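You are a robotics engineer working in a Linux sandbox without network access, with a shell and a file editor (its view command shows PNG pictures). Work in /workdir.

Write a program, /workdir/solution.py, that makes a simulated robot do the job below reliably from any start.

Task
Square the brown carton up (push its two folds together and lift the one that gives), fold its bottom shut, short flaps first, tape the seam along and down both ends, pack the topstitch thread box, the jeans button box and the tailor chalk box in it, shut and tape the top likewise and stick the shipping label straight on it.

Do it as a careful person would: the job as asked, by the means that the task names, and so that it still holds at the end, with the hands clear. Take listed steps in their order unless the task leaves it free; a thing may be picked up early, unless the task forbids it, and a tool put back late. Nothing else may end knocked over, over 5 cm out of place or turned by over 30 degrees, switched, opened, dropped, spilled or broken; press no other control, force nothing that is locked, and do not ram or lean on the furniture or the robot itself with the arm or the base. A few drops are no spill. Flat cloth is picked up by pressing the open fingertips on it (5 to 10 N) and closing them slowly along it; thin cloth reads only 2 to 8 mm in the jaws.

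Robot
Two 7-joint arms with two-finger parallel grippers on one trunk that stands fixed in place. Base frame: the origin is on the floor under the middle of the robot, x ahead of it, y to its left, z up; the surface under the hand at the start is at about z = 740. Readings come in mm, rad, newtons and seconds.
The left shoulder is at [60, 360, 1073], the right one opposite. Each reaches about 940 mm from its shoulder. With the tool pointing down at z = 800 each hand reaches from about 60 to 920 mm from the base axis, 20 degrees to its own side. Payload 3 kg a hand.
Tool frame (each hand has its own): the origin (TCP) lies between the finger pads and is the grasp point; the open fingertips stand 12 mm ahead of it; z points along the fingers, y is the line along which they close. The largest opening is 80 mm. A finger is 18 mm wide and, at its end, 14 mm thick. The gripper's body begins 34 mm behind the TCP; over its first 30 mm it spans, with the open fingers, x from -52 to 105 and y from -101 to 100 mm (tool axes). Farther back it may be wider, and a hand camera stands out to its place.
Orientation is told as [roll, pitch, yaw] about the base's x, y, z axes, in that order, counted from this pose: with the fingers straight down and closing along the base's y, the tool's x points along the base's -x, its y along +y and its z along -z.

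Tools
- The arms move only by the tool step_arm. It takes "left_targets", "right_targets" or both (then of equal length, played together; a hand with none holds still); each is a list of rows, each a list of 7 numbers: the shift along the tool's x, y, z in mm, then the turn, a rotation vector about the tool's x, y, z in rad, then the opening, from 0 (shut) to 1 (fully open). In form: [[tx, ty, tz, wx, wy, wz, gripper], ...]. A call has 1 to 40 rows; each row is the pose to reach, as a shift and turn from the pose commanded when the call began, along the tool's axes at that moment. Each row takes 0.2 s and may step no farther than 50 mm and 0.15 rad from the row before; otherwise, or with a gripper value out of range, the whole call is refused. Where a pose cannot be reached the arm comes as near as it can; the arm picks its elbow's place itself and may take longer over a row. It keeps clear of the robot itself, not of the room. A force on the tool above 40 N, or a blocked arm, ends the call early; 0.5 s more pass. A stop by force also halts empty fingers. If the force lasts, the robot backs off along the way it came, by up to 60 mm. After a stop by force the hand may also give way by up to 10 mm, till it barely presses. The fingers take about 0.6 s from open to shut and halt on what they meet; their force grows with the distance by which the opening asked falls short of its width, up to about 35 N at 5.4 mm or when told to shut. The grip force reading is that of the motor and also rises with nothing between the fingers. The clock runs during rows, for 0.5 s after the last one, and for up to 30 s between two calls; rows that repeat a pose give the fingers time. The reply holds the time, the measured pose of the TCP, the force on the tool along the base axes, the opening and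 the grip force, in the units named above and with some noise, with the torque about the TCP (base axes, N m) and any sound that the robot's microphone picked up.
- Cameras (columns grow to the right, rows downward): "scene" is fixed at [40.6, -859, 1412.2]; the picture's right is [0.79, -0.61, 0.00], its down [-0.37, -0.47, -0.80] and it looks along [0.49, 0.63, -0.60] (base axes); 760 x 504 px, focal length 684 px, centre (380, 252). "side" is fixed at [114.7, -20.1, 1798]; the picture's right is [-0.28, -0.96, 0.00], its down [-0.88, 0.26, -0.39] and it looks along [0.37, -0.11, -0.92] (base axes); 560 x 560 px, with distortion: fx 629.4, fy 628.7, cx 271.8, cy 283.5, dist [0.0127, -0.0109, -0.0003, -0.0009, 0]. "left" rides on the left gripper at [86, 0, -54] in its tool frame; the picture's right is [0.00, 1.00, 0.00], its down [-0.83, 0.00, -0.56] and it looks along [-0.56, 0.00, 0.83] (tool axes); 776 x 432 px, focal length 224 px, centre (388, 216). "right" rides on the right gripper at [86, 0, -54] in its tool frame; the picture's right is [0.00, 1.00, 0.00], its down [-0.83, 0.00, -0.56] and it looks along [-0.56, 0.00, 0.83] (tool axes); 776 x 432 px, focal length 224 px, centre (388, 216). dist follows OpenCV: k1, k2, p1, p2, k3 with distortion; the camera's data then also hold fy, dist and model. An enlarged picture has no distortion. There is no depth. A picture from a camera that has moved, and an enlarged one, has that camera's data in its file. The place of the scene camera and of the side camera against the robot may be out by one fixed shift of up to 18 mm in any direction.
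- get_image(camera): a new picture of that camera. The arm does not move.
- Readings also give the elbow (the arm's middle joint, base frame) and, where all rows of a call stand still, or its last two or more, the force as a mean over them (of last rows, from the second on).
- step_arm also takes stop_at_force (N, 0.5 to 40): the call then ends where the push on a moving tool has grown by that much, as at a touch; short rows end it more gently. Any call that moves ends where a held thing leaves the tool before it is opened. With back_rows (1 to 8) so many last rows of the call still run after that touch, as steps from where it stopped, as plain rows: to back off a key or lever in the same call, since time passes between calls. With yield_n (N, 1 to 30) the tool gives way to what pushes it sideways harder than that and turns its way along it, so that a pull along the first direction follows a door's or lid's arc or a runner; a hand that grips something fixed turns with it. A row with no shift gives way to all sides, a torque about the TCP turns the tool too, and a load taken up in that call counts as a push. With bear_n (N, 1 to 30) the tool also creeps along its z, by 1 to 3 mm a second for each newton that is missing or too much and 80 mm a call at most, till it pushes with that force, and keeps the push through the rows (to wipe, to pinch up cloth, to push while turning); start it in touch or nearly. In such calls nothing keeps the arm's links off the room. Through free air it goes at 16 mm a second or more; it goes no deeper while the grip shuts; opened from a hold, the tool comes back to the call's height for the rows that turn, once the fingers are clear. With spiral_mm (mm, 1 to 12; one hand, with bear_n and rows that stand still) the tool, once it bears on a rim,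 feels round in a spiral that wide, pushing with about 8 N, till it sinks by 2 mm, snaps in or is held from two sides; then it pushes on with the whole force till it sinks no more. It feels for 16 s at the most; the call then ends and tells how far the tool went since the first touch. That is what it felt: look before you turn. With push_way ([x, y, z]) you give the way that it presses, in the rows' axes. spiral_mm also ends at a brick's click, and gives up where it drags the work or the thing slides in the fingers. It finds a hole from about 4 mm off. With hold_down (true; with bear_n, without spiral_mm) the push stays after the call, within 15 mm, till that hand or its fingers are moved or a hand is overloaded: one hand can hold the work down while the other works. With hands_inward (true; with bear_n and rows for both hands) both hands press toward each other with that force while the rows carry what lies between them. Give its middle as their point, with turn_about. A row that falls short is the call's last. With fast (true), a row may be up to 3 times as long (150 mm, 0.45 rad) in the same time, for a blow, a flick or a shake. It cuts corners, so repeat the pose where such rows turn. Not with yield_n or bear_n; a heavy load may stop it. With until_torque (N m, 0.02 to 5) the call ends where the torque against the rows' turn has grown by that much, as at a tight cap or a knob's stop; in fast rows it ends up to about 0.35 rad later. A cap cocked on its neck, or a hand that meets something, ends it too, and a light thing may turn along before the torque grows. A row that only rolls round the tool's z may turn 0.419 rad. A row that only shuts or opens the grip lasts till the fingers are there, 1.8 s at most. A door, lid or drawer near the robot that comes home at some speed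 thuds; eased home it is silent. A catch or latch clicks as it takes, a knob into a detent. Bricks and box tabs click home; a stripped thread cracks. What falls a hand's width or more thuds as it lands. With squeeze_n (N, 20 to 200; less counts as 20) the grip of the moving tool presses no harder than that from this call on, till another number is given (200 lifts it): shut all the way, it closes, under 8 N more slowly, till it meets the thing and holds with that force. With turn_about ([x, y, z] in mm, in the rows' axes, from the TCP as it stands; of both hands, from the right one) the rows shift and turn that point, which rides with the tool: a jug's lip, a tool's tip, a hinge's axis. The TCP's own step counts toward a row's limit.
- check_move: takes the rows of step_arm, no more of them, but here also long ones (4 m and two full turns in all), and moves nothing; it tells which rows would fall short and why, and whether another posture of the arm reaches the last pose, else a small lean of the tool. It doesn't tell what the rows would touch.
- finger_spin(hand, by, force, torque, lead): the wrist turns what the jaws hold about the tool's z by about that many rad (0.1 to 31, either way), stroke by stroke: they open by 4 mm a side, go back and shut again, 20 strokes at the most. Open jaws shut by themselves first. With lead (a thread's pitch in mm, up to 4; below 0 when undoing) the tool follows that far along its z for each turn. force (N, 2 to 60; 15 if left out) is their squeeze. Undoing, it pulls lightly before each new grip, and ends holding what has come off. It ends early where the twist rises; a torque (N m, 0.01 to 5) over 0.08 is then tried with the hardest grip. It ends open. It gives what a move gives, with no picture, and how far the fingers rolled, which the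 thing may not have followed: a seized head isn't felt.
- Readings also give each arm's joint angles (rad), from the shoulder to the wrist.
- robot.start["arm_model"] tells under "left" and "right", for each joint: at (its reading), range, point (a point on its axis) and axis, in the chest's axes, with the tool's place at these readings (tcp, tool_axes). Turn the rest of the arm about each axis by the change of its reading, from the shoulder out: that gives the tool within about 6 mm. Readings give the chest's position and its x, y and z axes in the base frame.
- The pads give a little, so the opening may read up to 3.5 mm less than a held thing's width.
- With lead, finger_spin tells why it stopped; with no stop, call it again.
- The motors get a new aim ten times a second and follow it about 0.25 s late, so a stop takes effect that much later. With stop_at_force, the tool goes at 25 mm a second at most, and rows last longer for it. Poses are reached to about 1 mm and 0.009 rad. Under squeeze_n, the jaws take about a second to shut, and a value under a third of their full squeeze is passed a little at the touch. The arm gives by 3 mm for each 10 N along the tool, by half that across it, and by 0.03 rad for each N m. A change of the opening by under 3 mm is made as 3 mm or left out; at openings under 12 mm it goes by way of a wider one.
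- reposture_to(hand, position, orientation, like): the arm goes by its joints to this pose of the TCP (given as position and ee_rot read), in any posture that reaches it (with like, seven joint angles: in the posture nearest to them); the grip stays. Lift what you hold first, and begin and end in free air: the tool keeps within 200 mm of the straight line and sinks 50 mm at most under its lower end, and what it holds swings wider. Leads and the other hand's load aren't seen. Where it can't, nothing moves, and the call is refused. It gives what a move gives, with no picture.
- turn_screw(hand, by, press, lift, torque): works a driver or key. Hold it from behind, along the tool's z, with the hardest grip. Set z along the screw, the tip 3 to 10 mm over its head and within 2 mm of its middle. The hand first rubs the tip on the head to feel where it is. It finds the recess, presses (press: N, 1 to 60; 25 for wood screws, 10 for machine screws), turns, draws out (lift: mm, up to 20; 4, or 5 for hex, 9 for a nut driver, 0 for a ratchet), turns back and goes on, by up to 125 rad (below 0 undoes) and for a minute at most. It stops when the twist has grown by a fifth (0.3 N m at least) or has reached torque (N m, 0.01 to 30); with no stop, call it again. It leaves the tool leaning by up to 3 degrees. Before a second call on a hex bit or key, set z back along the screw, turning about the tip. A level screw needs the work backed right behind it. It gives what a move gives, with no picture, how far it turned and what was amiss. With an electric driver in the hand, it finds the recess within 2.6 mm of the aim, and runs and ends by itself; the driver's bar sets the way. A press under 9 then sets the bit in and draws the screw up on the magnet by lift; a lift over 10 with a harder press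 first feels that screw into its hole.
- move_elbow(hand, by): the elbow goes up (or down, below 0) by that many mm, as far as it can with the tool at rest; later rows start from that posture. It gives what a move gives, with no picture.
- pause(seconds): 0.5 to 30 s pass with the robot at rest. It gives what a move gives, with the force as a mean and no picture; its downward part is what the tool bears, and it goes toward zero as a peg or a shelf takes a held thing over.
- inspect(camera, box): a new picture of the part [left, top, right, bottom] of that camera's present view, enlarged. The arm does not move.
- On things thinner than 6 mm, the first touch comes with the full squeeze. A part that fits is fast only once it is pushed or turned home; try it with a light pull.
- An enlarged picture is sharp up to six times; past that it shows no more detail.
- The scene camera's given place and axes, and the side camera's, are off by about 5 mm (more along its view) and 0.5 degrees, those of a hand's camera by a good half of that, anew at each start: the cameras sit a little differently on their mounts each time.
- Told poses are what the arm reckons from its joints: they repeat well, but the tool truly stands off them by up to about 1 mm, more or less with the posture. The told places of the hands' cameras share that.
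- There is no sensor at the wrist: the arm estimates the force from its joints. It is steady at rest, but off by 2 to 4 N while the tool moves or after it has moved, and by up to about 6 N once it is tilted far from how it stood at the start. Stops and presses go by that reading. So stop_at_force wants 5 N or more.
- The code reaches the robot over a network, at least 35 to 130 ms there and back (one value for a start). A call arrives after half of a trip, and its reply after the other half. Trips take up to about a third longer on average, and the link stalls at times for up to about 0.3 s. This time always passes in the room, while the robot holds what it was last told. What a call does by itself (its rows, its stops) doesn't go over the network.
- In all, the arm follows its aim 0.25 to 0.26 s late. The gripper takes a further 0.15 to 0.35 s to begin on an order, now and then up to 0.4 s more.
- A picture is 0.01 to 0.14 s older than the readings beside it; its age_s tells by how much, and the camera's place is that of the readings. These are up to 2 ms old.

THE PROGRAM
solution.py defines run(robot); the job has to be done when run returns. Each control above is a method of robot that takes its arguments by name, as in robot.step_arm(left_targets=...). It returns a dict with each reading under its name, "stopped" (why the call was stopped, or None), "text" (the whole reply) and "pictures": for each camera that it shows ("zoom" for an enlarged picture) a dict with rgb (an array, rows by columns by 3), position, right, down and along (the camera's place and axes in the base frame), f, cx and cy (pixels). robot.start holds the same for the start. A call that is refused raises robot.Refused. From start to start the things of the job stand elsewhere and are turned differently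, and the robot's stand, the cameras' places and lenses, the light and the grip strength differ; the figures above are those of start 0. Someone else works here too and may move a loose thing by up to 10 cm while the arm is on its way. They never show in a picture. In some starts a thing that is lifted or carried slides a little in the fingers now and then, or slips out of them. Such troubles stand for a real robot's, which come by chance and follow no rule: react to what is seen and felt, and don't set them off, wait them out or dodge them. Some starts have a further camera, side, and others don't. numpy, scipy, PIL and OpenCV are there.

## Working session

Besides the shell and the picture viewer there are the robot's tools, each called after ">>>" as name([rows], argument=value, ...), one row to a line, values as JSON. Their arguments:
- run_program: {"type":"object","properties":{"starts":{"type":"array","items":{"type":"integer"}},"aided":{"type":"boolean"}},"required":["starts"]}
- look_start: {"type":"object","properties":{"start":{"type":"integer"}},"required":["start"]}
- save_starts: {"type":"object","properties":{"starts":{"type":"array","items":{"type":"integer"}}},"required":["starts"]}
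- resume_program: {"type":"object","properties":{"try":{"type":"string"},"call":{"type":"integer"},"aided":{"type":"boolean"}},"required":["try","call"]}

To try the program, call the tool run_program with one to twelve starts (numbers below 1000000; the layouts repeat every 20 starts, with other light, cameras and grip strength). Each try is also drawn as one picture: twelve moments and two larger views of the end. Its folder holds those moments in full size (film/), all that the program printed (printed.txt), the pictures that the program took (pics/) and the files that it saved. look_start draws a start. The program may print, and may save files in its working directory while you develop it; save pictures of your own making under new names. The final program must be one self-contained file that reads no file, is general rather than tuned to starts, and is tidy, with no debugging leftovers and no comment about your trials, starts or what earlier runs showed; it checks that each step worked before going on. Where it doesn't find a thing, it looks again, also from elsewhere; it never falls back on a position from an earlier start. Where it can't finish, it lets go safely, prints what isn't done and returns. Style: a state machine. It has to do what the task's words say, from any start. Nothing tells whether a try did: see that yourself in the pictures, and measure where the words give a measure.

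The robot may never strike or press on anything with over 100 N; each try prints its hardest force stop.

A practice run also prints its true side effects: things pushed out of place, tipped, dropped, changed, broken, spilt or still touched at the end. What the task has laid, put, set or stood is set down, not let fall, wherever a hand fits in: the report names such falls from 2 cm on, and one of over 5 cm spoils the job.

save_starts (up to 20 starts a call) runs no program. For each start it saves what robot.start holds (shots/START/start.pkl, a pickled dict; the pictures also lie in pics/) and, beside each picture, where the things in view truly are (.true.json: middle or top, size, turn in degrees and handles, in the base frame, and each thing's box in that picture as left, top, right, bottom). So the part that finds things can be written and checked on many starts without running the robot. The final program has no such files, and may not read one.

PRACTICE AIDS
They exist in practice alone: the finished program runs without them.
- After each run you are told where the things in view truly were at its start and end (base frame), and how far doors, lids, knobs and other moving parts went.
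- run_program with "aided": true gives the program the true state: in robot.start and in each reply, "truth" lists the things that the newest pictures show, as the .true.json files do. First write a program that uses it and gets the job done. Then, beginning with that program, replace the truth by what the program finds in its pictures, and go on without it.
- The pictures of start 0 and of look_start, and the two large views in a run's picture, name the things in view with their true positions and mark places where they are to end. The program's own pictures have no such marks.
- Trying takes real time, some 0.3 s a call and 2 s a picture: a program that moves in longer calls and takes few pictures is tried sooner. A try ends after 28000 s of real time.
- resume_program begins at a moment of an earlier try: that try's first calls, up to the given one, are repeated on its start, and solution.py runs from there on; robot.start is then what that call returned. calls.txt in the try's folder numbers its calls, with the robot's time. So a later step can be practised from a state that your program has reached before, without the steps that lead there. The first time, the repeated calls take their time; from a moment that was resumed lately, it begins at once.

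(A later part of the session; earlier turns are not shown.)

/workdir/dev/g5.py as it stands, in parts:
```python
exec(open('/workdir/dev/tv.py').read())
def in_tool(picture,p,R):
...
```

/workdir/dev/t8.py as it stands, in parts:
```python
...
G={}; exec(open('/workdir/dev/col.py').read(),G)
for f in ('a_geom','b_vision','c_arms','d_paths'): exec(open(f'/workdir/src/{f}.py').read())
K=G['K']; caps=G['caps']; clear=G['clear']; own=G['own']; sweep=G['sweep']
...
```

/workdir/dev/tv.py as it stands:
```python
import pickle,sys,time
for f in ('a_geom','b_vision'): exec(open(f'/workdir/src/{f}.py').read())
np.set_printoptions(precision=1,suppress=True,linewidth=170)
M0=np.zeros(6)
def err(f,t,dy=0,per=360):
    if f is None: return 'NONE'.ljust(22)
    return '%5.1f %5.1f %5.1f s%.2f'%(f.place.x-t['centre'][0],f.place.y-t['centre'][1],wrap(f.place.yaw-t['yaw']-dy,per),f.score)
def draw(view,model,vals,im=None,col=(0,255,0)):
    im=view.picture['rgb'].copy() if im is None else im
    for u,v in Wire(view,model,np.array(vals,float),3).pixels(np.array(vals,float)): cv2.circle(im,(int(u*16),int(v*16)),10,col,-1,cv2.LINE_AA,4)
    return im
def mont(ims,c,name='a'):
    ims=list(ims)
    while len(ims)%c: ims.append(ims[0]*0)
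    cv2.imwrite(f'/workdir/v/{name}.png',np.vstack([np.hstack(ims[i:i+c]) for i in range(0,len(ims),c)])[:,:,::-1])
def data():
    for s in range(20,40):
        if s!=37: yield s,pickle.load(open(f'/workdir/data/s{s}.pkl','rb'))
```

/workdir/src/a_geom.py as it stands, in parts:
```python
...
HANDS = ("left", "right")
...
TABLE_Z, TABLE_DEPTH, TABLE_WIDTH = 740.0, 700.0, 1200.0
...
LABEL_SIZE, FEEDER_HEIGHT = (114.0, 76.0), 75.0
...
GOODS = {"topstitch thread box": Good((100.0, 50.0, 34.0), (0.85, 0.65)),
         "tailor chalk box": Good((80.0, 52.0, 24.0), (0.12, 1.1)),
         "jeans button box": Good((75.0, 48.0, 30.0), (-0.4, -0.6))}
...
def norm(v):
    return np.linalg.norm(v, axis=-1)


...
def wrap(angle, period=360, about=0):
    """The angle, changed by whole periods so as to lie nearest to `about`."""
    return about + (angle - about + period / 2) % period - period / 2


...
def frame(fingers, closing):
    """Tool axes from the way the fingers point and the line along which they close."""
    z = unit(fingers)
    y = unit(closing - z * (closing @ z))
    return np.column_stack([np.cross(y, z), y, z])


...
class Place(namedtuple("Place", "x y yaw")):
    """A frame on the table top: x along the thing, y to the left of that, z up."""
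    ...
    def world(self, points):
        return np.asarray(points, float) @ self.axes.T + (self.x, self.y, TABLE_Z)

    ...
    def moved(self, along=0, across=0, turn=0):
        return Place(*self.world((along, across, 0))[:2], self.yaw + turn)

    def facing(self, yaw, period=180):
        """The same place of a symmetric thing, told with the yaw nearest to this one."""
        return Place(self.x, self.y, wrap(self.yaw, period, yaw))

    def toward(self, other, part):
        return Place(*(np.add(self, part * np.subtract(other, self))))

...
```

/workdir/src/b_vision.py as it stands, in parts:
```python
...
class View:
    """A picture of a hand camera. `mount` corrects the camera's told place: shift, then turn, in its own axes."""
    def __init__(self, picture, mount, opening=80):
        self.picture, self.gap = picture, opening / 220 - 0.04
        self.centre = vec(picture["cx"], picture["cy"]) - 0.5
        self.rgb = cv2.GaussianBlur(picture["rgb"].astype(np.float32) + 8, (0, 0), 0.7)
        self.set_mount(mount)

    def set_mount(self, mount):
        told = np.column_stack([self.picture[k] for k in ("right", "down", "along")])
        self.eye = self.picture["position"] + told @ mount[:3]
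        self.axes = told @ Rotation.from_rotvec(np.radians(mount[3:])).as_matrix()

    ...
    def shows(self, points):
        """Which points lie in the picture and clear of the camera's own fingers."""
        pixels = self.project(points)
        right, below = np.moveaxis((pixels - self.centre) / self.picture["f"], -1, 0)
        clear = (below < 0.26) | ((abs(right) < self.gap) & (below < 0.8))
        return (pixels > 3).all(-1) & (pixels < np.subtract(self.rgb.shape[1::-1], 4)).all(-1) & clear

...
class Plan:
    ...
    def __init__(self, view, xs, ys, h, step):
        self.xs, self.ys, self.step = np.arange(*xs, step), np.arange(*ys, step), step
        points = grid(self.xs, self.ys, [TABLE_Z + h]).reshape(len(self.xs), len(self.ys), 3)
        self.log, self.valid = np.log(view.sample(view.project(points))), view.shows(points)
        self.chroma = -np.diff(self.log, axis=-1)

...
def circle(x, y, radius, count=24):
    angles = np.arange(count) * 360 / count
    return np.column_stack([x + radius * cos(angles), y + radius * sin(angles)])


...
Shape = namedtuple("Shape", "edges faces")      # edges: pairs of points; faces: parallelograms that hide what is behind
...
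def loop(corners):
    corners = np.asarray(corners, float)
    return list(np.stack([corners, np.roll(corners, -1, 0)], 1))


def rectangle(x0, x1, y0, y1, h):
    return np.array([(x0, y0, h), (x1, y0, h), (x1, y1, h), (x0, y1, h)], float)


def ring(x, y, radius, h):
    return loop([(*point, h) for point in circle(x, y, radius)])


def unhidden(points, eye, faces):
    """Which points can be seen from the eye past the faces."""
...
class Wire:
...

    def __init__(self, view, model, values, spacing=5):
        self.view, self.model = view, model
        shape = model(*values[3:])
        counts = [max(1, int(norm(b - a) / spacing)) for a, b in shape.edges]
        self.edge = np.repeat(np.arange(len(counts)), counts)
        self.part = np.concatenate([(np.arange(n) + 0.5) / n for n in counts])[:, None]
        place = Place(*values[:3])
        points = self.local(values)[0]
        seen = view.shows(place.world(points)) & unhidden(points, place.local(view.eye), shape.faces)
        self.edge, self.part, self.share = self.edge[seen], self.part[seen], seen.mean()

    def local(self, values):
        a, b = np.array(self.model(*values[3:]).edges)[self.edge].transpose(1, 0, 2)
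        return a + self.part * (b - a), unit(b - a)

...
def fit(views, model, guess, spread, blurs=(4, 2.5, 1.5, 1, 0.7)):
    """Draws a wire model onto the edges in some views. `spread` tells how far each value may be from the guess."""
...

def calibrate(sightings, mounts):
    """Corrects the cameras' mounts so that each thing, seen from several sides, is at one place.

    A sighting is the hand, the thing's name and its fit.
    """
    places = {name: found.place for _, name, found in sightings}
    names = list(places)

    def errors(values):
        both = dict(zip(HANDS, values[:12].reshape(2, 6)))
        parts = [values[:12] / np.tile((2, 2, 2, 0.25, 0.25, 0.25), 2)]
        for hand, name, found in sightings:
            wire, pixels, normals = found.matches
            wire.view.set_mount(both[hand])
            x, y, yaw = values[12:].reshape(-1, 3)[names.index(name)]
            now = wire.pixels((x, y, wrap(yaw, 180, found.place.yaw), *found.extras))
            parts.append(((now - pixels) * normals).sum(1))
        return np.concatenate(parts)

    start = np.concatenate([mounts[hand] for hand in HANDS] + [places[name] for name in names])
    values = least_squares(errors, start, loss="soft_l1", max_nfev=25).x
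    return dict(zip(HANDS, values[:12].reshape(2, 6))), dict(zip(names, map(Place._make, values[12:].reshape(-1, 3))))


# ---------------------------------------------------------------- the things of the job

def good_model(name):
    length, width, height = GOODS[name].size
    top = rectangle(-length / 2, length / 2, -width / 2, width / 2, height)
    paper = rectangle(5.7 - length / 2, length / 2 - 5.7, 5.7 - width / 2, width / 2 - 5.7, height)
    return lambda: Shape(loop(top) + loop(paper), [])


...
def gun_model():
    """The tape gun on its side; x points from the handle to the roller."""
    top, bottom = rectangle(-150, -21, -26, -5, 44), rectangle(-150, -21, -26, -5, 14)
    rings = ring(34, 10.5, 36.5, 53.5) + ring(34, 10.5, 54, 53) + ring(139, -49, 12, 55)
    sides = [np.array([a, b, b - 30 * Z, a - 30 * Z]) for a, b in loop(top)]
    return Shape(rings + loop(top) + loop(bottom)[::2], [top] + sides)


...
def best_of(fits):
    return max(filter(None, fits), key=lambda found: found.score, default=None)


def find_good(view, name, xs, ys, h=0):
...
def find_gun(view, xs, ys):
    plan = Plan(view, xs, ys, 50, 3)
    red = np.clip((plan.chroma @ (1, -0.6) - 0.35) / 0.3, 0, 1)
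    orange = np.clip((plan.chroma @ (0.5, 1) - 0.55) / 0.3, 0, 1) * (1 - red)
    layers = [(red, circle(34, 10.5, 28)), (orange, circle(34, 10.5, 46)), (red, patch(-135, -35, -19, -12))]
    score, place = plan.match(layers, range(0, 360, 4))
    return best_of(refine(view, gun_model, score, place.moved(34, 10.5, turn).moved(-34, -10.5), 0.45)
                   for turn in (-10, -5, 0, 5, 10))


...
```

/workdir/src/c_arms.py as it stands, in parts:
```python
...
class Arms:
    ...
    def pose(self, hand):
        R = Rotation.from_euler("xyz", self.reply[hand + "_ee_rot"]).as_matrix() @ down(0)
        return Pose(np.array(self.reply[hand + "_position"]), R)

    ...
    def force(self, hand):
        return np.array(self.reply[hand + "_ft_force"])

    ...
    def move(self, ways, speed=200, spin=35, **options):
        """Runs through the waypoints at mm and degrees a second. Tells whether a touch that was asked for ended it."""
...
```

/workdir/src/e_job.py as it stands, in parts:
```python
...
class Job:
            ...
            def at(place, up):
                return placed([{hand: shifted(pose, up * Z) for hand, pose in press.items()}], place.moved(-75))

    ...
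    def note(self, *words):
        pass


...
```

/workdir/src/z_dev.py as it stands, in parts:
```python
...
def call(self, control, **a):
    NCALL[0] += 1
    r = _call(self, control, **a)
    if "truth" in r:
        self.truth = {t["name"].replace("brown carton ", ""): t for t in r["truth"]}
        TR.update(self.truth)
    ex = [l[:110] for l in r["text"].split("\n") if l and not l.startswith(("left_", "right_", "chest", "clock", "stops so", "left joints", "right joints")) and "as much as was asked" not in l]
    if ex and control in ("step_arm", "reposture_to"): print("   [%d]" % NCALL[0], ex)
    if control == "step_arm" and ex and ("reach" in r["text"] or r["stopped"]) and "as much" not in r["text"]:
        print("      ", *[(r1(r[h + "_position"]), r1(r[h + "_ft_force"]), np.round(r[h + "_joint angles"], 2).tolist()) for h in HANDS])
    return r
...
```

```bash
cd /workdir; python3 - <<'E'
import re
p='src/b_vision.py'; s=open(p).read()
s=s.replace('''    def __init__(self, view, model, values, spacing=5):
        self.view, self.model = view, model
        shape = model(*values[3:])
        counts = [max(1, int(norm(b - a) / spacing)) for a, b in shape.edges]
        self.edge = np.repeat(np.arange(len(counts)), counts)
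        self.part = np.concatenate([(np.arange(n) + 0.5) / n for n in counts])[:, None]
        place = Place(*values[:3])
        points = self.local(values)[0]
        seen = view.shows(place.world(points)) & unhidden(points, place.local(view.eye), shape.faces)
''','''    def __init__(self, view, model, values):
        self.view, self.model = view, model
        shape, place = model(*values[3:]), Place(*values[:3])
        eye = place.local(view.eye)
        counts = [max(1, int(norm(b - a) / min(5, norm(eye) / 70))) for a, b in shape.edges]
        self.edge = np.repeat(np.arange(len(counts)), counts)
        self.part = np.concatenate([(np.arange(n) + 0.5) / n for n in counts])[:, None]
        points = self.local(values)[0]
        seen = view.shows(place.world(points)) & unhidden(points, eye, shape.faces)
''')
a=s.index('def calibrate('); b=s.index('# ---------------------------------------------------------------- the things of the job')
s=s[:a]+'''def pads_model(rise):
    """The outline of the pads of the open fingers, in the tool's frame."""
    half = np.array([(9.1, 42, 10.3), (9.1, 49.2, 10.3), (9.1, 49.2, -3.8), (-9.7, 48.9, -3.8), (-9.7, 42, -3.8)])
    return Shape([edge for s in (-1, 1) for edge in loop(half * (1, s, 1) + rise * Z)[:-1]], [])


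def find_pads(picture, p, R):
    """The camera's own open fingers. The picture is told in the frame of the tool, which is at p with the axes R."""
    axes = {key: picture[key] @ R for key in ("right", "down", "along")}
    view = View({**picture, **axes, "position": (picture["position"] - p) @ R + TABLE_Z * Z}, np.zeros(6), 1000)
    return best_of(fit([view], pads_model, (x, 0, 0, z), (4, 4, 0.5, 4), (3, 2, 1.2, 0.7, 0.4))
                   for x, z in product((-2, 2), (-4, 0, 4)))


def calibrate(sightings, pads):
    """The cameras' mounts with which the pads are where they belong and each thing is at one place; and these places.

    A sighting is the hand, the thing's name and its fit.
    """
    places = {name: found.place for _, name, found in sightings}
    names = list(places)

    def misses(found, mount, values):
        wire, pixels, normals = found.matches
        wire.view.set_mount(mount)
        return ((wire.pixels(values) - pixels) * normals).sum(1)

    def errors(values):
        mounts = dict(zip(HANDS, values[:12].reshape(2, 6)))
        parts = [values[:12] / np.tile((1, 1, 1, 0.12, 0.12, 0.12), 2)]
        parts += [misses(found, mounts[hand], np.zeros(4)) for hand, found in pads.items() if found.score > 0.85]
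        for hand, name, found in sightings:
            x, y, yaw = values[12:].reshape(-1, 3)[names.index(name)]
            parts.append(0.5 * misses(found, mounts[hand], (x, y, wrap(yaw, 180, found.place.yaw))))
        return np.concatenate(parts)

    start = np.concatenate([np.zeros(12)] + [places[name] for name in names])
    values = least_squares(errors, start, loss="soft_l1", max_nfev=25).x
    return dict(zip(HANDS, values[:12].reshape(2, 6))), dict(zip(names, map(Place._make, values[12:].reshape(-1, 3))))


'''+s[b:]
s=s.replace('''rectangle(-150, -21, -26, -5, 44), rectangle(-150, -21, -26, -5, 14)
    rings = ring(34, 10.5, 36.5, 53.5) + ring(34, 10.5, 54, 53) + ring(139, -49, 12, 55)''','''rectangle(-151, -24, -26.5, -6, 43), rectangle(-151, -24, -26.5, -6, 13)
    rings = ring(36, 9.5, 37.7, 53.3) + ring(36, 9.5, 54, 52.5) + ring(139, -49, 12, 55)''')
s=s.replace('circle(34, 10.5,','circle(36, 9.5,').replace('place.moved(34, 10.5, turn).moved(-34, -10.5)','place.moved(36, 9.5, turn).moved(-36, -9.5)')
open(p,'w').write(s)
p='dev/tv.py'; s=open(p).read(); s=s.replace(",np.array(vals,float),3)",",np.array(vals,float))")
s+='''
def logs(pat):
    import glob
    for r in sorted(glob.glob('/workdir/runs/'+pat)):
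        L=pickle.load(open(r+'/views.pkl','rb'))
        for e in L: e['pic']=dict(e['cam'],rgb=cv2.imdecode(e['png'],1))
        yield r.split('/')[-1],L
def true_things(T):
    P = lambda n, dy=0: Place(*T[n]["centre"][:2], T[n]["yaw"] + dy) if n in T else None
    return dict(gun=P("red tape gun"), label=P("shipping label", 90), flat=P("brown carton"), **{n: P(n) for n in GOODS})
def r1(v,n=1): return np.round(np.array(v,float),n).tolist()
def diff(a, b, per=360): return r1([a.x - b.x, a.y - b.y, wrap(a.yaw - b.yaw, per)]) if a and b else None
'''
open(p,'w').write(s)
E
cat > dev/g7.py <<'E'
exec(open('/workdir/dev/tv.py').read())
F={"gun": find_gun, "label": find_label, "flat": find_flat, **{name: lambda view, xs, ys, name=name: find_good(view, name, xs, ys) for name in GOODS}}
# data sets: calibrate on all close + far views, then look at errors
E=[]
for s,d in data():
    T=true_things({k.replace('brown carton ',''):v for k,v in d['truth'].items()})
    pads={h:find_pads(d[k],*d[k]['pose'][:2]) for h,k in (('left','L'),('right','R'))}
    S=[]
    for h,k,ns in (('right','carton',['flat']),('right','gun',['gun']),('right','gun2',['gun']),('left','L',['flat','label']),('left','label',['label']),('left','thread',list(GOODS)),('left','chalk',list(GOODS)),('left','button',list(GOODS))):
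        for n in ns:
            m={'gun':gun_model,'label':label_model,'flat':flat_model}.get(n) or good_model(n)
            f=fit([View(d[k],M0)],m,T[n],(10,10,6))
            if f.score>0.55 and f.matches[0].share>0.5: S.append((h,n,f))
    M,P=calibrate(S,pads)
    e=[]
    for n in F: e+=[*T[n].local(P[n].world((0,0,0)))[:2],wrap(P[n].yaw-T[n].yaw,180)] if n in P else [np.nan]*3
    E.append(e); print(s,r1([p.score for p in pads.values()],2),r1(e[:9]))
E=np.array(E); print(np.nanmean(E,0)); print(np.nanstd(E,0))
E
python3 dev/g7.py
```

```text
20 [0.99, 0.99] [2.6, -1.0, -0.2, 0.4, 0.9, 0.2, -0.3, 2.9, -0.3]
21 [0.99, 1.0] [4.0, -2.2, 0.2, -1.1, 1.2, 0.1, -0.6, 3.1, 0.5]
22 [0.99, 0.99] [0.8, -0.5, 0.2, -1.6, -0.7, -0.3, 1.4, -0.1, 0.6]
23 [1.0, 0.99] [1.4, -0.9, 0.3, -2.4, 0.5, 0.5, 0.7, -1.1, 0.2]
24 [0.97, 1.0] [1.2, 1.6, 0.3, -0.4, 0.7, 0.0, -0.1, 0.6, 0.2]
25 [0.99, 1.0] [0.4, -0.2, -0.0, -2.4, 0.4, 0.3, 1.5, -0.6, -0.3]
26 [0.99, 0.99] [-0.8, 0.4, 0.7, -1.7, 1.4, -0.3, -0.6, -0.6, 0.3]
27 [1.0, 0.99] [1.1, 0.0, 0.0, -1.1, 0.4, -0.0, 0.1, 0.5, -0.1]
28 [0.99, 0.99] [1.0, 0.4, -0.5, -1.4, 0.9, 0.1, -0.3, 0.1, 0.2]
29 [0.99, 1.0] [-0.5, 1.8, 0.3, -1.4, -1.0, -0.7, 0.4, -2.8, 0.1]
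30 [1.0, 0.99] [3.6, 0.3, 0.6, 0.5, 0.2, -0.2, 0.7, 2.1, -0.4]
31 [0.99, 0.99] [1.3, 0.1, 0.3, -0.5, 0.5, -0.0, 1.4, 0.1, -0.1]
32 [0.99, 0.99] [-1.6, -1.7, 0.5, -1.7, -1.1, 0.2, 2.0, -1.7, -0.2]
33 [0.99, 1.0] [0.8, 0.3, 0.7, -1.7, -0.2, -0.5, -0.5, -0.6, -0.4]
34 [1.0, 0.99] [-0.8, -1.6, 0.0, 0.8, -0.9, 0.2, 2.2, -2.3, -0.5]
35 [1.0, 0.99] [-0.0, -0.9, 0.7, -1.3, -0.9, 0.2, 1.4, -0.1, 0.1]
36 [0.99, 0.99] [2.1, -0.3, 0.4, -1.4, 0.7, 0.1, 0.7, 0.0, -0.1]
38 [0.99, 0.99] [-1.3, -1.3, 0.0, nan, nan, nan, 1.8, -1.6, -0.2]
39 [1.0, 0.99] [0.6, 0.0, 0.1, 0.0, 0.8, 0.3, 0.0, 0.7, 0.3]
[ 0.8 -0.3  0.2 -1.   0.2  0.   0.6 -0.1 -0.  -0.3  0.1  0.  -0.1 -0.2 -0.  -0.5 -0.1 -0. ]
[1.5 1.  0.3 0.9 0.8 0.3 0.9 1.5 0.3 1.  0.9 0.5 1.  0.9 0.3 1.3 0.7 0.3]
```

```bash
cd /workdir; cat > dev/sub <<'E'
#!/usr/bin/env python3
# sub file  (stdin: blocks "<<<<\nold\n====\nnew\n>>>>"), each old must match exactly once
import sys,re
t=sys.stdin.read(); f=None
for m in re.finditer(r'^@@ (\w+)$|^<<<<\n(.*?)^====\n(.*?)^>>>>$',t,re.S|re.M):
    if m.group(1): f='/workdir/src/'+m.group(1)+'.py'; continue
    s=open(f).read(); old,new=m.group(2),m.group(3)
    if '\n....\n' in old:
        a,b=old.split('\n....\n'); 
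        if s.count(a)!=1: print('FAIL start',s.count(a),a[:70]); continue
        i=s.index(a); j=s.find(b,i+len(a))
        if j<0: print('FAIL end',b[:70]); continue
        s=s[:i]+new+s[j+len(b):]
    else:
        if s.count(old)!=1: old,new=old[:-1],new[:-1]
        if s.count(old)!=1: print('FAIL',s.count(old),old[:70]); continue
        s=s.replace(old,new)
    open(f,'w').write(s)
E
chmod +x dev/sub; dev/sub <<'E'
@@ b_vision
<<<<
rectangle(-151, -24, -26.5, -6, 43), rectangle(-151, -24, -26.5, -6, 13)
    rings = ring(36, 9.5, 37.7, 53.3) + ring(36, 9.5, 54, 52.5) + ring(139, -49, 12, 55)
====
rectangle(-150.5, -23.5, -26.5, -6, 43), rectangle(-150.5, -23.5, -26.5, -6, 13)
    rings = ring(36.8, 9.3, 37.7, 53.3) + ring(36.8, 9.3, 54, 52.5) + ring(139.5, -49, 12, 55)
>>>>
<<<<
rectangle(-x, x, -y, y, FEEDER_HEIGHT)
====
rectangle(-x - 1, x - 1, -y, y, FEEDER_HEIGHT)
>>>>
@@ e_job
<<<<
        self.cameras.mounts, places = calibrate(sightings, self.cameras.mounts)
====
        pads = {hand: find_pads(picture, pose.p, pose.R) for hand, (picture, pose) in self.cameras.first.items()}
        self.cameras.mounts, places = calibrate(sightings, pads)
>>>>
<<<<
        return self.things["flat"]

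====
        return self.things["flat"].facing(-90, 360)

>>>>
<<<<
            self.arms.move(at(places[0], 150) + at(places[0], 10))
....
            self.arms.move(at(places[-1], 150))
====
            self.arms.move(at(places[0], 150) + at(places[0], 9))
            self.arms.move(at(places[0], 9) * 9, bear_n=8)
            depth = np.mean([self.arms.aim[hand].p[2] for hand in HANDS]) - TABLE_Z - 24
            self.note("pressed", depth, self.arms.force("left"), self.arms.force("right"))
            ways = [way for a, b in zip(places, places[1:]) for part in (0.25, 0.5, 0.75, 1)
                    for way in at(a.toward(b, part), depth)]
            self.arms.move(ways, speed=50, spin=14, bear_n=8)
            self.arms.move(at(places[-1], 150))
>>>>
E
dev/build maxfail=0
```

```text
(no output)
```

>>> run_program(starts=[7,11], aided=true)

```text
start 7: the program ran to its end; ended at 96 s after 55 calls; force stops 1, the hardest at 42 N; side effects: none; picture: runs/054_start7/film.png
truly, at the start (base frame, mm): brown carton middle [485.0, -200.0, 742.0], turned -90.0 degrees; topstitch thread box middle [515.0, 164.0, 757.0], turned 78.0 degrees; brown carton inside top [440.0, -200.0, 818.0], turned -90.0 degrees; jeans button box middle [348.0, -5.0, 755.0], turned -48.0 degrees; tailor chalk box middle [327.0, 236.0, 752.0], turned 91.0 degrees; shipping label middle [595.0, 80.0, 815.0], turned -90.0 degrees; label feeder middle [621.0, 80.0, 777.0], turned -90.0 degrees; brown carton back top flap middle [574.0, -350.0, 751.0], turned to 0.0 degrees (shut 90.0, open 0.0); brown carton front top flap middle [574.0, -200.0, 742.0], turned to 0.0 degrees (shut 90.0, open 0.0); brown carton left top flap middle [570.0, -165.0, 748.0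], turned to 0.0 degrees (shut 90.0, open 0.0); brown carton back wall middle [485.0, -350.0, 751.0], turned to 178.0 degrees (shut 90.0, open 0.0); carton leaflet middle [814.0, -250.0, 873.0], turned -90.0 degrees; brown carton right top flap middle [570.0, -385.0, 744.0], turned to -0.0 degrees (shut 90.0, open 0.0); brown carton left wall middle [485.0, -165.0, 748.0], turned to 2.0 degrees (shut 90.0, open 0.0); brown carton right wall middle [485.0, -385.0, 744.0], turned to 2.0 degrees (shut 90.0, open 0.0); brown carton back bottom flap middle [396.0, -350.0, 751.0], turned to 0.0 degrees (shut 90.0, open 0.0)
truly, at the end (base frame, mm): brown carton middle [493.0, -200.0, 742.0], turned -91.0 degrees; topstitch thread box middle [515.0, 164.0, 757.0], turned 78.0 degrees; brown carton inside top [449.0, -199.0, 819.0], turned -91.0 degrees; jeans button box middle [348.0, -5.0, 755.0], turned -48.0 degrees; tailor chalk box middle [327.0, 236.0, 752.0], turned 91.0 degrees; shipping label middle [595.0, 80.0, 815.0], turned -90.0 degrees; brown carton left wall middle [493.0, -164.0, 748.0], turned to 2.0 degrees (shut 90.0, open 0.0); brown carton left bottom flap middle [409.0, -164.0, 748.0], turned to 0.3 degrees (shut 90.0, open 0.0); brown carton left top flap middle [578.0, -165.0, 748.0], turned to 0.3 degrees (shut 90.0, open 0.0); brown carton right wall middle [491.0, -385.0, 744.0], turned to 2.0 degrees (shut 90.0, open 0.0); brown carton back wall middle [492.0, -349.0, 751.0], turned to 178.0 degrees (shut 90.0, open 0.0); brown carton front bottom flap middle [404.0, -199.0, 742.0], turned to -0.0 degrees (shut 90.0, open 0.0); brown carton front top flap middle [582.0, -200.0, 742.0], turned to 0.0 degrees (shut 90.0, open 0.0); brown carton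 right top flap middle [576.0, -385.0, 744.0], turned to 0.0 degrees (shut 90.0, open 0.0); brown carton right bottom flap middle [407.0, -384.0, 744.0], turned to 0.0 degrees (shut 90.0, open 0.0); brown carton back top flap middle [581.0, -350.0, 751.0], turned to 0.4 degrees (shut 90.0, open 0.0)
truly, parts that move: brown carton back top flap turns from 90 (shut) to 0 (open) degrees: 0 at the start, 0 to 0.4 on the way, 0.4 at the end; brown carton front top flap turns from 90 (shut) to 0 (open) degrees: 0 at the start, 0 to 0 on the way, 0 at the end; brown carton left top flap turns from 90 (shut) to 0 (open) degrees: 0 at the start, 0 to 0.3 on the way, 0.3 at the end; brown carton back wall turns from 90 (shut) to 0 (open) degrees: 178 at the start, 178 to 178 on the way, 178 at the end; brown carton right top flap turns from 90 (shut) to 0 (open) degrees: -0 at the start, -0 to -0 on the way, 0 at the end; brown carton left wall turns from 90 (shut) to 0 (open) degrees: 2 at the start, 2 to 2 on the way, 2 at the end; brown carton right wall turns from 90 (shut) to 0 (open) degrees: 2 at the start, 2 to 2 on the way, 2 at the end; brown carton back bottom flap turns from 90 (shut) to 0 (open) degrees: 0 at the start, 0 to 0 on the way, 0 at the end
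[0] t=0 survey
   table [246.0, -829.0, 0.0] leaflet [714.0, -255.0, 0.0] mounts [[-0.1, -1.9, 2.2, 0.1, 0.1, 0.0], [2.3, 0.6, -3.7, 0.1, 0.0, 0.0]]
   err [[-0.3, -0.3, 0.1], [0.2, -0.6, -0.2], [0.7, -1.1, -0.0], [-0.4, -0.6, -0.3], [0.3, -0.4, -0.2], [-0.5, 0.5, -0.5]]
[16] t=28 park_gun
   close gun [469.6, -571.3, 10.1] err [0.6, -0.3, 0.1]
[28] t=51 place_flat
   flat [485.0, -201.2, -90.3] err [0.0, -1.2, -0.3]
   drag to [490.0, -220.0, -90.0]
   [35] pressed 1.1 [-2.1, 5.3, 6.9] [-0.3, 1.1, 6.3]
[37] t=68 place_flat
   flat [490.3, -217.6, -90.1] err [0.3, -1.6, -0.1]
[45] t=77 square_up
   tube [490.0, -216.0, -90.0] 2
   [54] ['stopped in row 31 (right hand): the force on the tool passed its limit at 42 N (the readings are from after th']
       ([492.5, -78.5, 752.8], [0.4, 1.0, 0.0], [0.75, 0.71, 0.04, 1.95, 0.04, 0.44, -0.83]) ([492.1, -451.8, 851.8], [0.4, -0.7, -0.3], [-0.14, 0.13, -0.07, 2.6, -0.01, 0.41, -1.76])
Traceback (most recent call last):
  File "solution.py", line 1557, in f
    try: nxt = getattr(Job, name)(self)
               ~~~~~~~~~~~~~~~~~~^^^^^^
  File "solution.py", line 1145, in square_up
    self.arms.move(placed(lift_fold(place.local(self.arms.aim["right"].p), angle), place), speed=20, spin=14)
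    ~~~~~~~~~~~~~~^^^^^^^^^^^^^^^^^^^^^^^^^^^^^^^^^^^^^^^^^^^^^^^^^^^^^^^^^^^^^^^^^^^^^^^^^^^^^^^^^^^^^^^^^^^
  File "solution.py", line 572, in move
    raise Setback("the arm was stopped" if reply["stopped"] else "a pose was out of reach")
<run_path>.Setback: the arm was stopped
stopped
END t=96 calls=55 fails=['square_up']

start 11: the program ran to its end; ended at 108 s after 58 calls; force stops 1, the hardest at 42 N; side effects: kit carton right is still touched; kit carton left is still touched; picture: runs/054_start11/film.png
truly, at the start (base frame, mm): brown carton middle [439.0, -85.0, 742.0], turned 7.0 degrees; topstitch thread box middle [520.0, 358.0, 757.0], turned 53.0 degrees; brown carton inside top [444.0, -129.0, 818.0], turned 7.0 degrees; jeans button box middle [312.0, 310.0, 755.0], turned -33.0 degrees; tailor chalk box middle [402.0, 216.0, 752.0], turned -90.0 degrees; shipping label middle [605.0, 178.0, 815.0], turned -103.0 degrees; brown carton front bottom flap middle [450.0, -173.0, 742.0], turned to 0.0 degrees (shut 90.0, open 0.0); brown carton back bottom flap middle [598.0, -155.0, 751.0], turned to 0.0 degrees (shut 90.0, open 0.0); brown carton left bottom flap middle [414.0, -174.0, 748.0], turned to 0.0 degrees (shut 90.0, open 0.0); brown carton back wall middle [588.0, -67.0, 751.0], turned to 178.0 degrees (shut 90.0, open 0.0); brown carton left wall middle [404.0, -89.0, 748.0], turned to 2.0 degrees (shut 90.0, open 0.0); brown carton front top flap middle [428.0, 3.0, 742.0], turned to 0.0 degrees (shut 90.0, open 0.0); brown carton left top flap middle [394.0, -5.0, 748.0], turned to 0.0 degrees (shut 90.0, open 0.0); brown carton back top flap middle [577.0, 21.0, 751.0], turned to 0.0 degrees (shut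 90.0, open 0.0); carton leaflet middle [816.0, -162.0, 873.0], turned -92.0 degrees; red tape gun middle [530.0, -471.0, 769.0], turned 7.0 degrees
truly, at the end (base frame, mm): brown carton middle [483.0, -131.0, 770.0], turned -88.0 degrees; topstitch thread box middle [520.0, 358.0, 757.0], turned 53.0 degrees; brown carton inside top [438.0, -113.0, 844.0], turned -88.0 degrees; jeans button box middle [312.0, 310.0, 755.0], turned -33.0 degrees; tailor chalk box middle [402.0, 216.0, 752.0], turned -90.0 degrees; shipping label middle [605.0, 178.0, 815.0], turned -103.0 degrees; brown carton left wall middle [482.0, -95.0, 767.0], turned to 2.0 degrees (shut 90.0, open 0.0); brown carton right wall middle [489.0, -309.0, 821.0], turned to 2.0 degrees (shut 90.0, open 0.0); brown carton left top flap middle [567.0, -93.0, 767.0], turned to 0.2 degrees (shut 90.0, open 0.0); brown carton left bottom flap middle [397.0, -98.0, 767.0], turned to 0.0 degrees (shut 90.0, open 0.0); brown carton right top flap middle [574.0, -306.0, 821.0], turned to -0.0 degrees (shut 90.0, open 0.0); brown carton back wall middle [488.0, -273.0, 818.0], turned to 178.0 degrees (shut 90.0, open 0.0); brown carton right bottom flap middle [404.0, -312.0, 821.0], turned to -0.1 degrees (shut 90.0, open 0.0); brown carton front top flap middle [572.0, -128.0, 770.0], turned to -0.0 degrees (shut 90.0, open 0.0); brown carton front bottom flap middle [394.0, -134.0, 770.0], turned to 0.0 degrees (shut 90.0, open 0.0); brown carton back top flap middle [576.0, -270.0, 818.0], turned to 0.4 degrees (shut 90.0, open 0.0)
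truly, parts that move: brown carton front bottom flap turns from 90 (shut) to 0 (open) degrees: 0 at the start, 0 to 0 on the way, 0 at the end; brown carton back bottom flap turns from 90 (shut) to 0 (open) degrees: 0 at the start, 0 to 0.6 on the way, 0.5 at the end; brown carton left bottom flap turns from 90 (shut) to 0 (open) degrees: 0 at the start, 0 to 0 on the way, 0 at the end; brown carton back wall turns from 90 (shut) to 0 (open) degrees: 178 at the start, 178 to 178 on the way, 178 at the end; brown carton left wall turns from 90 (shut) to 0 (open) degrees: 2 at the start, 2 to 2 on the way, 2 at the end; brown carton front top flap turns from 90 (shut) to 0 (open) degrees: 0 at the start, 0 to 0 on the way, -0 at the end; brown carton left top flap turns from 90 (shut) to 0 (open) degrees: 0 at the start, 0 to 0.4 on the way, 0.2 at the end; brown carton back top flap turns from 90 (shut) to 0 (open) degrees: 0 at the start, 0 to 0.5 on the way, 0.4 at the end
[0] t=0 survey
   table [243.0, -733.0, 0.0] leaflet [719.0, -159.0, -2.0] mounts [[-0.7, -1.4, 4.5, -0.0, 0.2, -0.1], [-1.5, -0.5, -0.1, -0.1, 0.3, 0.0]]
   err [[0.6, -1.1, 0.6], [-1.2, 0.1, -0.0], [0.5, -0.4, -0.1], [1.8, -1.0, -0.0], [1.5, -0.3, -0.1], [2.0, -0.6, -0.2]]
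[15] t=26 park_gun
   close gun [530.7, -471.8, 7.8] err [0.7, -0.8, 0.8]
[27] t=49 place_flat
   flat [439.4, -85.8, 6.8] err [0.4, -0.8, -0.2]
   drag to [480.0, -150.0, -90.0]
   [34] pressed 1.6 [-3.0, 1.3, 7.3] [-1.8, -2.5, 7.4]
   [38] pressed 1.1 [-1.1, 2.2, 6.4] [-1.7, -1.8, 7.9]
[40] t=80 place_flat
   flat [482.1, -153.3, -88.3] err [0.1, -1.3, -0.3]
[48] t=89 square_up
   tube [482.0, -152.0, -88.0] 2
   [57] ['stopped in row 31 (right hand): the force on the tool passed its limit at 42 N (the readings are from after th']
       ([480.2, -14.5, 753.2], [-2.7, 4.4, 1.6], [0.69, 0.61, 0.03, 2.15, 0.09, 0.34, -0.9]) ([493.1, -389.6, 851.3], [-0.2, -4.9, 0.5], [-0.0, 0.11, -0.06, 2.62, 0.02, 0.4, -1.69])
Traceback (most recent call last):
  File "solution.py", line 1557, in f
    try: nxt = getattr(Job, name)(self)
               ~~~~~~~~~~~~~~~~~~^^^^^^
  File "solution.py", line 1145, in square_up
    self.arms.move(placed(lift_fold(place.local(self.arms.aim["right"].p), angle), place), speed=20, spin=14)
    ~~~~~~~~~~~~~~^^^^^^^^^^^^^^^^^^^^^^^^^^^^^^^^^^^^^^^^^^^^^^^^^^^^^^^^^^^^^^^^^^^^^^^^^^^^^^^^^^^^^^^^^^^
  File "solution.py", line 572, in move
    raise Setback("the arm was stopped" if reply["stopped"] else "a pose was out of reach")
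<run_path>.Setback: the arm was stopped
stopped
END t=108 calls=58 fails=['square_up']
```

```bash
cd /workdir; cat dev/e7.py; cat dev/e10.py | head -50; cat runs/017_start7/printed.txt | cut -c1-220 | head -40; dev/mont -r 054_start11 -c 2 fail1 film/10*
```

```text
def run(robot):
    b=Bot(robot); t0=time.time()
    A=V(485,-90,740); B=V(485,-310,743); u=-Y; ax=np.cross(u,Z)
    b.run([{'left':(A-u*25+Z*120,down(-90),0.8),'right':(B+u*175+Z*120,down(90),0.8)},{'left':(A-u*16+Z*14,),'right':(B+u*168+Z*11,)}])
    b.by('left',u*5); pl=b.cmd['left'][0]
    b.by('right',-u*25,stop_at_force=6,v=2); b.pause(0.6); b.say('push')
    p0=b.cmd['right'][0]; print(p0)
    def st(th):
        sq=np.interp(th,[2,3,6,12,25,45,90],[2,6,12,11,6,4,4])
        lean=np.interp(th,[35,70],[0,30]); Rl=rot(ax,-lean*np.sign(np.cross(ax,Z)@u))
        piv=pl+u*9-Z*9
        return {'right':(p0+u*(150*np.cos(D(th))-150-sq)+Z*150*(np.sin(D(th))-np.sin(D(2))),),'left':(piv+Rl@(pl-piv)+Z*lean*0.3,Rl@down(-90))}
    for ths in ((3,6),(9,12),(18,25),(35,45),(52,60),(65,70),(75,80),(84,)):
        b.run([st(t) for t in ths],v=4,w=0.05); b.pause(0.6); b.say(str(ths[-1]))
    b.pic('scene','s0')
    for th in (75,65,55,45):
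        b.run([{'right':st(th)['right']}],v=4); b.pause(0.6); b.say(str(th))
    b.by('right',u*40,v=5); b.pause(1); b.say('rel'); b.pause(20); b.say('rel')
    b.pic('scene','s1')
    print(time.time()-t0)
def run(robot):
    b=Bot(robot); u=-Y
    b.say('0')
    b.by('left',-u*60+Z*10,v=5); b.pause(0.6); b.say('left off')
    b.by('left',-u*100+Z*250); 
    T=b.T(); th0=T['right wall']['now']; B=np.array(T['right wall']['pivot']); print(T['right wall'],T['brown carton'])
    p0=b.cmd['right'][0]
    def st(th): return {'right':(p0+u*150*(np.cos(D(th))-np.cos(D(th0)))+Z*150*(np.sin(D(th))-np.sin(D(th0))),)}
    for th in (95,105,115,125,135,145):
        b.run([st(th-5),st(th)],v=5); b.pause(0.6); b.say(str(th))
    b.pic('scene','s0')
    for th in (135,120,105,90):
        b.run([st(th+5),st(th)],v=8); b.pause(0.6); b.say(str(th))
    b.by('right',Z*40+u*40,v=5); b.pause(1); b.say('rel'); b.pic('scene','s1')
[0] t=36 0 | L [487.1 -67.9 756.9] [-0.8 16.3 -0.4] 64 R [ 486.7 -328.7  904.3] [-1.1 -9.6 14.7] 64 | [487.0, -194.0, 747.0] -90.0 3 bbf=0 btf=0 bw=93 fbf=0 ftf=0 lbf=-0 ltf=0 lw=87 rbf=-0 rtf=-0 rw=87
[2] t=41 left off | L [482.8 -18.3 769.4] [-3.3 -8.4  2. ] 64 R [ 486.8 -326.6  904.9] [ 0.4 -3.4 14.6] 64 | [487.0, -193.0, 742.0] -90.0 0 bbf=0 btf=0 bw=96 fbf=0 lbf=0 ltf=0 lw=84 rbf=-0 rtf=-0 rw=84
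  [3] left off by 12 mm 0.03 rad
{'name': 'brown carton right wall', 'centre': [487.0, -312.0, 818.0], 'moves': 'turns', 'axis': [-1.0, 0.0, 0.0], 'pivot': [487.0, -303.0, 743.0], 'now': 84.4, 'shut_open': [90.0, 0.0]} {'name': 'brown carton', 'centre':
[5] t=46 95 | L [ 486.5   80.5 1021.2] [-0.1  2.2 -0.6] 64 R [ 486.7 -297.5  905. ] [-0.5 -0.4 16.7] 64 | [487.0, -193.0, 742.0] -90.0 0 bbf=0 btf=0 bw=84 fbf=0 ftf=0 lbf=0 ltf=0 lw=96 rbf=-0 rtf=-0 rw=96
[7] t=49 105 | L [ 486.5   80.5 1021.2] [-0.1  2.1 -0.5] 64 R [ 486.7 -271.2  900.8] [-0.5  2.4 17.1] 64 | [487.0, -193.0, 742.0] -90.0 0 bbf=0 btf=0 bw=74 fbf=0 ftf=0 lbf=0 ltf=0 lw=106 rbf=-0 rtf=-0 rw=106
[9] t=52 115 | L [ 486.6   80.5 1021.2] [-0.1  2.2 -0.5] 64 R [ 486.4 -245.2  891.5] [ 0.8  5.2 14.8] 64 | [487.0, -193.0, 742.0] -90.0 0 bbf=0 btf=0 bw=64 fbf=0 ftf=0 lbf=0 ltf=0 lw=116 rbf=-0 rtf=-0 rw=116
[11] t=55 125 | L [ 486.7   80.3 1021.1] [ 1.1  2.3 -0.1] 64 R [ 484.8 -225.3  871.5] [ 0.4 -0.2  1.5] 64 | [485.0, -205.0, 742.0] -90.0 0 bbf=0 btf=0 bw=49 fbf=0 ftf=0 lbf=0 ltf=0 lw=131 rbf=-0 rtf=-0 rw=131
[13] t=58 135 | L [ 486.4   80.2 1021.3] [ 0.8  2.3 -1.1] 64 R [ 486.9 -208.2  863.9] [-1.1 -9.6 22.6] 64 | [487.0, -195.0, 742.0] -90.0 0 bbf=0 btf=0 bw=45 fbf=0 ftf=0 lbf=0 ltf=0 lw=135 rbf=-0 rtf=-0 rw=135
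  [14] ['stops so far: 1, the hardest at 40 N', 'stopped in row 3 (right hand): the force on the tool passed its limit at 40 N (the readings are from after the stop); the commanded pose is now the me']
[15] t=60 145 | L [ 486.7   80.2 1021.1] [0.  0.5 0.6] 64 R [ 488.3 -206.1  864.2] [-0.4  0.3  3.1] 64 | [487.0, -193.0, 742.0] -90.0 0 bbf=0 btf=0 bw=45 fbf=0 ftf=0 lbf=0 ltf=0 lw=135 rbf=-0 rtf=-0 rw=135
  [17] ['stops so far: 1, the hardest at 40 N']
[18] t=63 135 | L [ 486.6   80.3 1021.1] [-0.2  1.2 -0.1] 64 R [ 487.5 -205.5  863.9] [1.7 4.4 9.5] 64 | [486.0, -193.0, 742.0] -90.0 0 bbf=0 btf=0 bw=45 fbf=0 ftf=0 ltf=0 lw=135 rbf=-0 rtf=-0 rw=135
  [19] ['stops so far: 1, the hardest at 40 N']
[20] t=66 120 | L [ 486.7   80.3 1021.1] [-1.   0.7  0.3] 64 R [ 486.2 -238.2  884.3] [-1.2  1.9  0.4] 64 | [485.0, -199.0, 742.0] -90.0 0 bbf=0 btf=0 bw=58 fbf=0 ftf=0 ltf=0 lw=122 rbf=-0 rtf=-0 rw=122
  [21] ['stops so far: 1, the hardest at 40 N']
[22] t=69 105 | L [ 486.7   80.3 1021.1] [-0.9  0.7  0.3] 64 R [ 486.3 -275.1  899.9] [1.1 1.7 0.7] 64 | [485.0, -200.0, 742.0] -90.0 0 bbf=0 btf=0 bw=73 fbf=0 ftf=0 ltf=0 lw=107 rbf=-0 rtf=-0 rw=107
  [23] ['stops so far: 1, the hardest at 40 N']
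[24] t=72 90 | L [ 486.7   80.3 1021.1] [-1.   0.7  0.3] 64 R [ 486.3 -313.7  905.8] [-1.1  1.9  3.6] 64 | [485.0, -200.0, 742.0] -90.0 0 bbf=0 btf=0 bw=88 fbf=0 ftf=0 ltf=0 lw=92 rbf=-0 rtf=-0 rw=92
  [25] ['stops so far: 1, the hardest at 40 N']
[26] t=77 rel | L [ 486.7   80.3 1021.1] [-0.6  2.8 -0.8] 64 R [ 486.1 -353.3  944.6] [-0.   0.8 -1.3] 64 | [485.0, -200.0, 742.0] -90.0 0 bbf=0 btf=0 bw=88 fbf=0 ftf=0 lw=92 rbf=-0 rtf=-0 rw=92
/workdir/runs/054_start11 2
```

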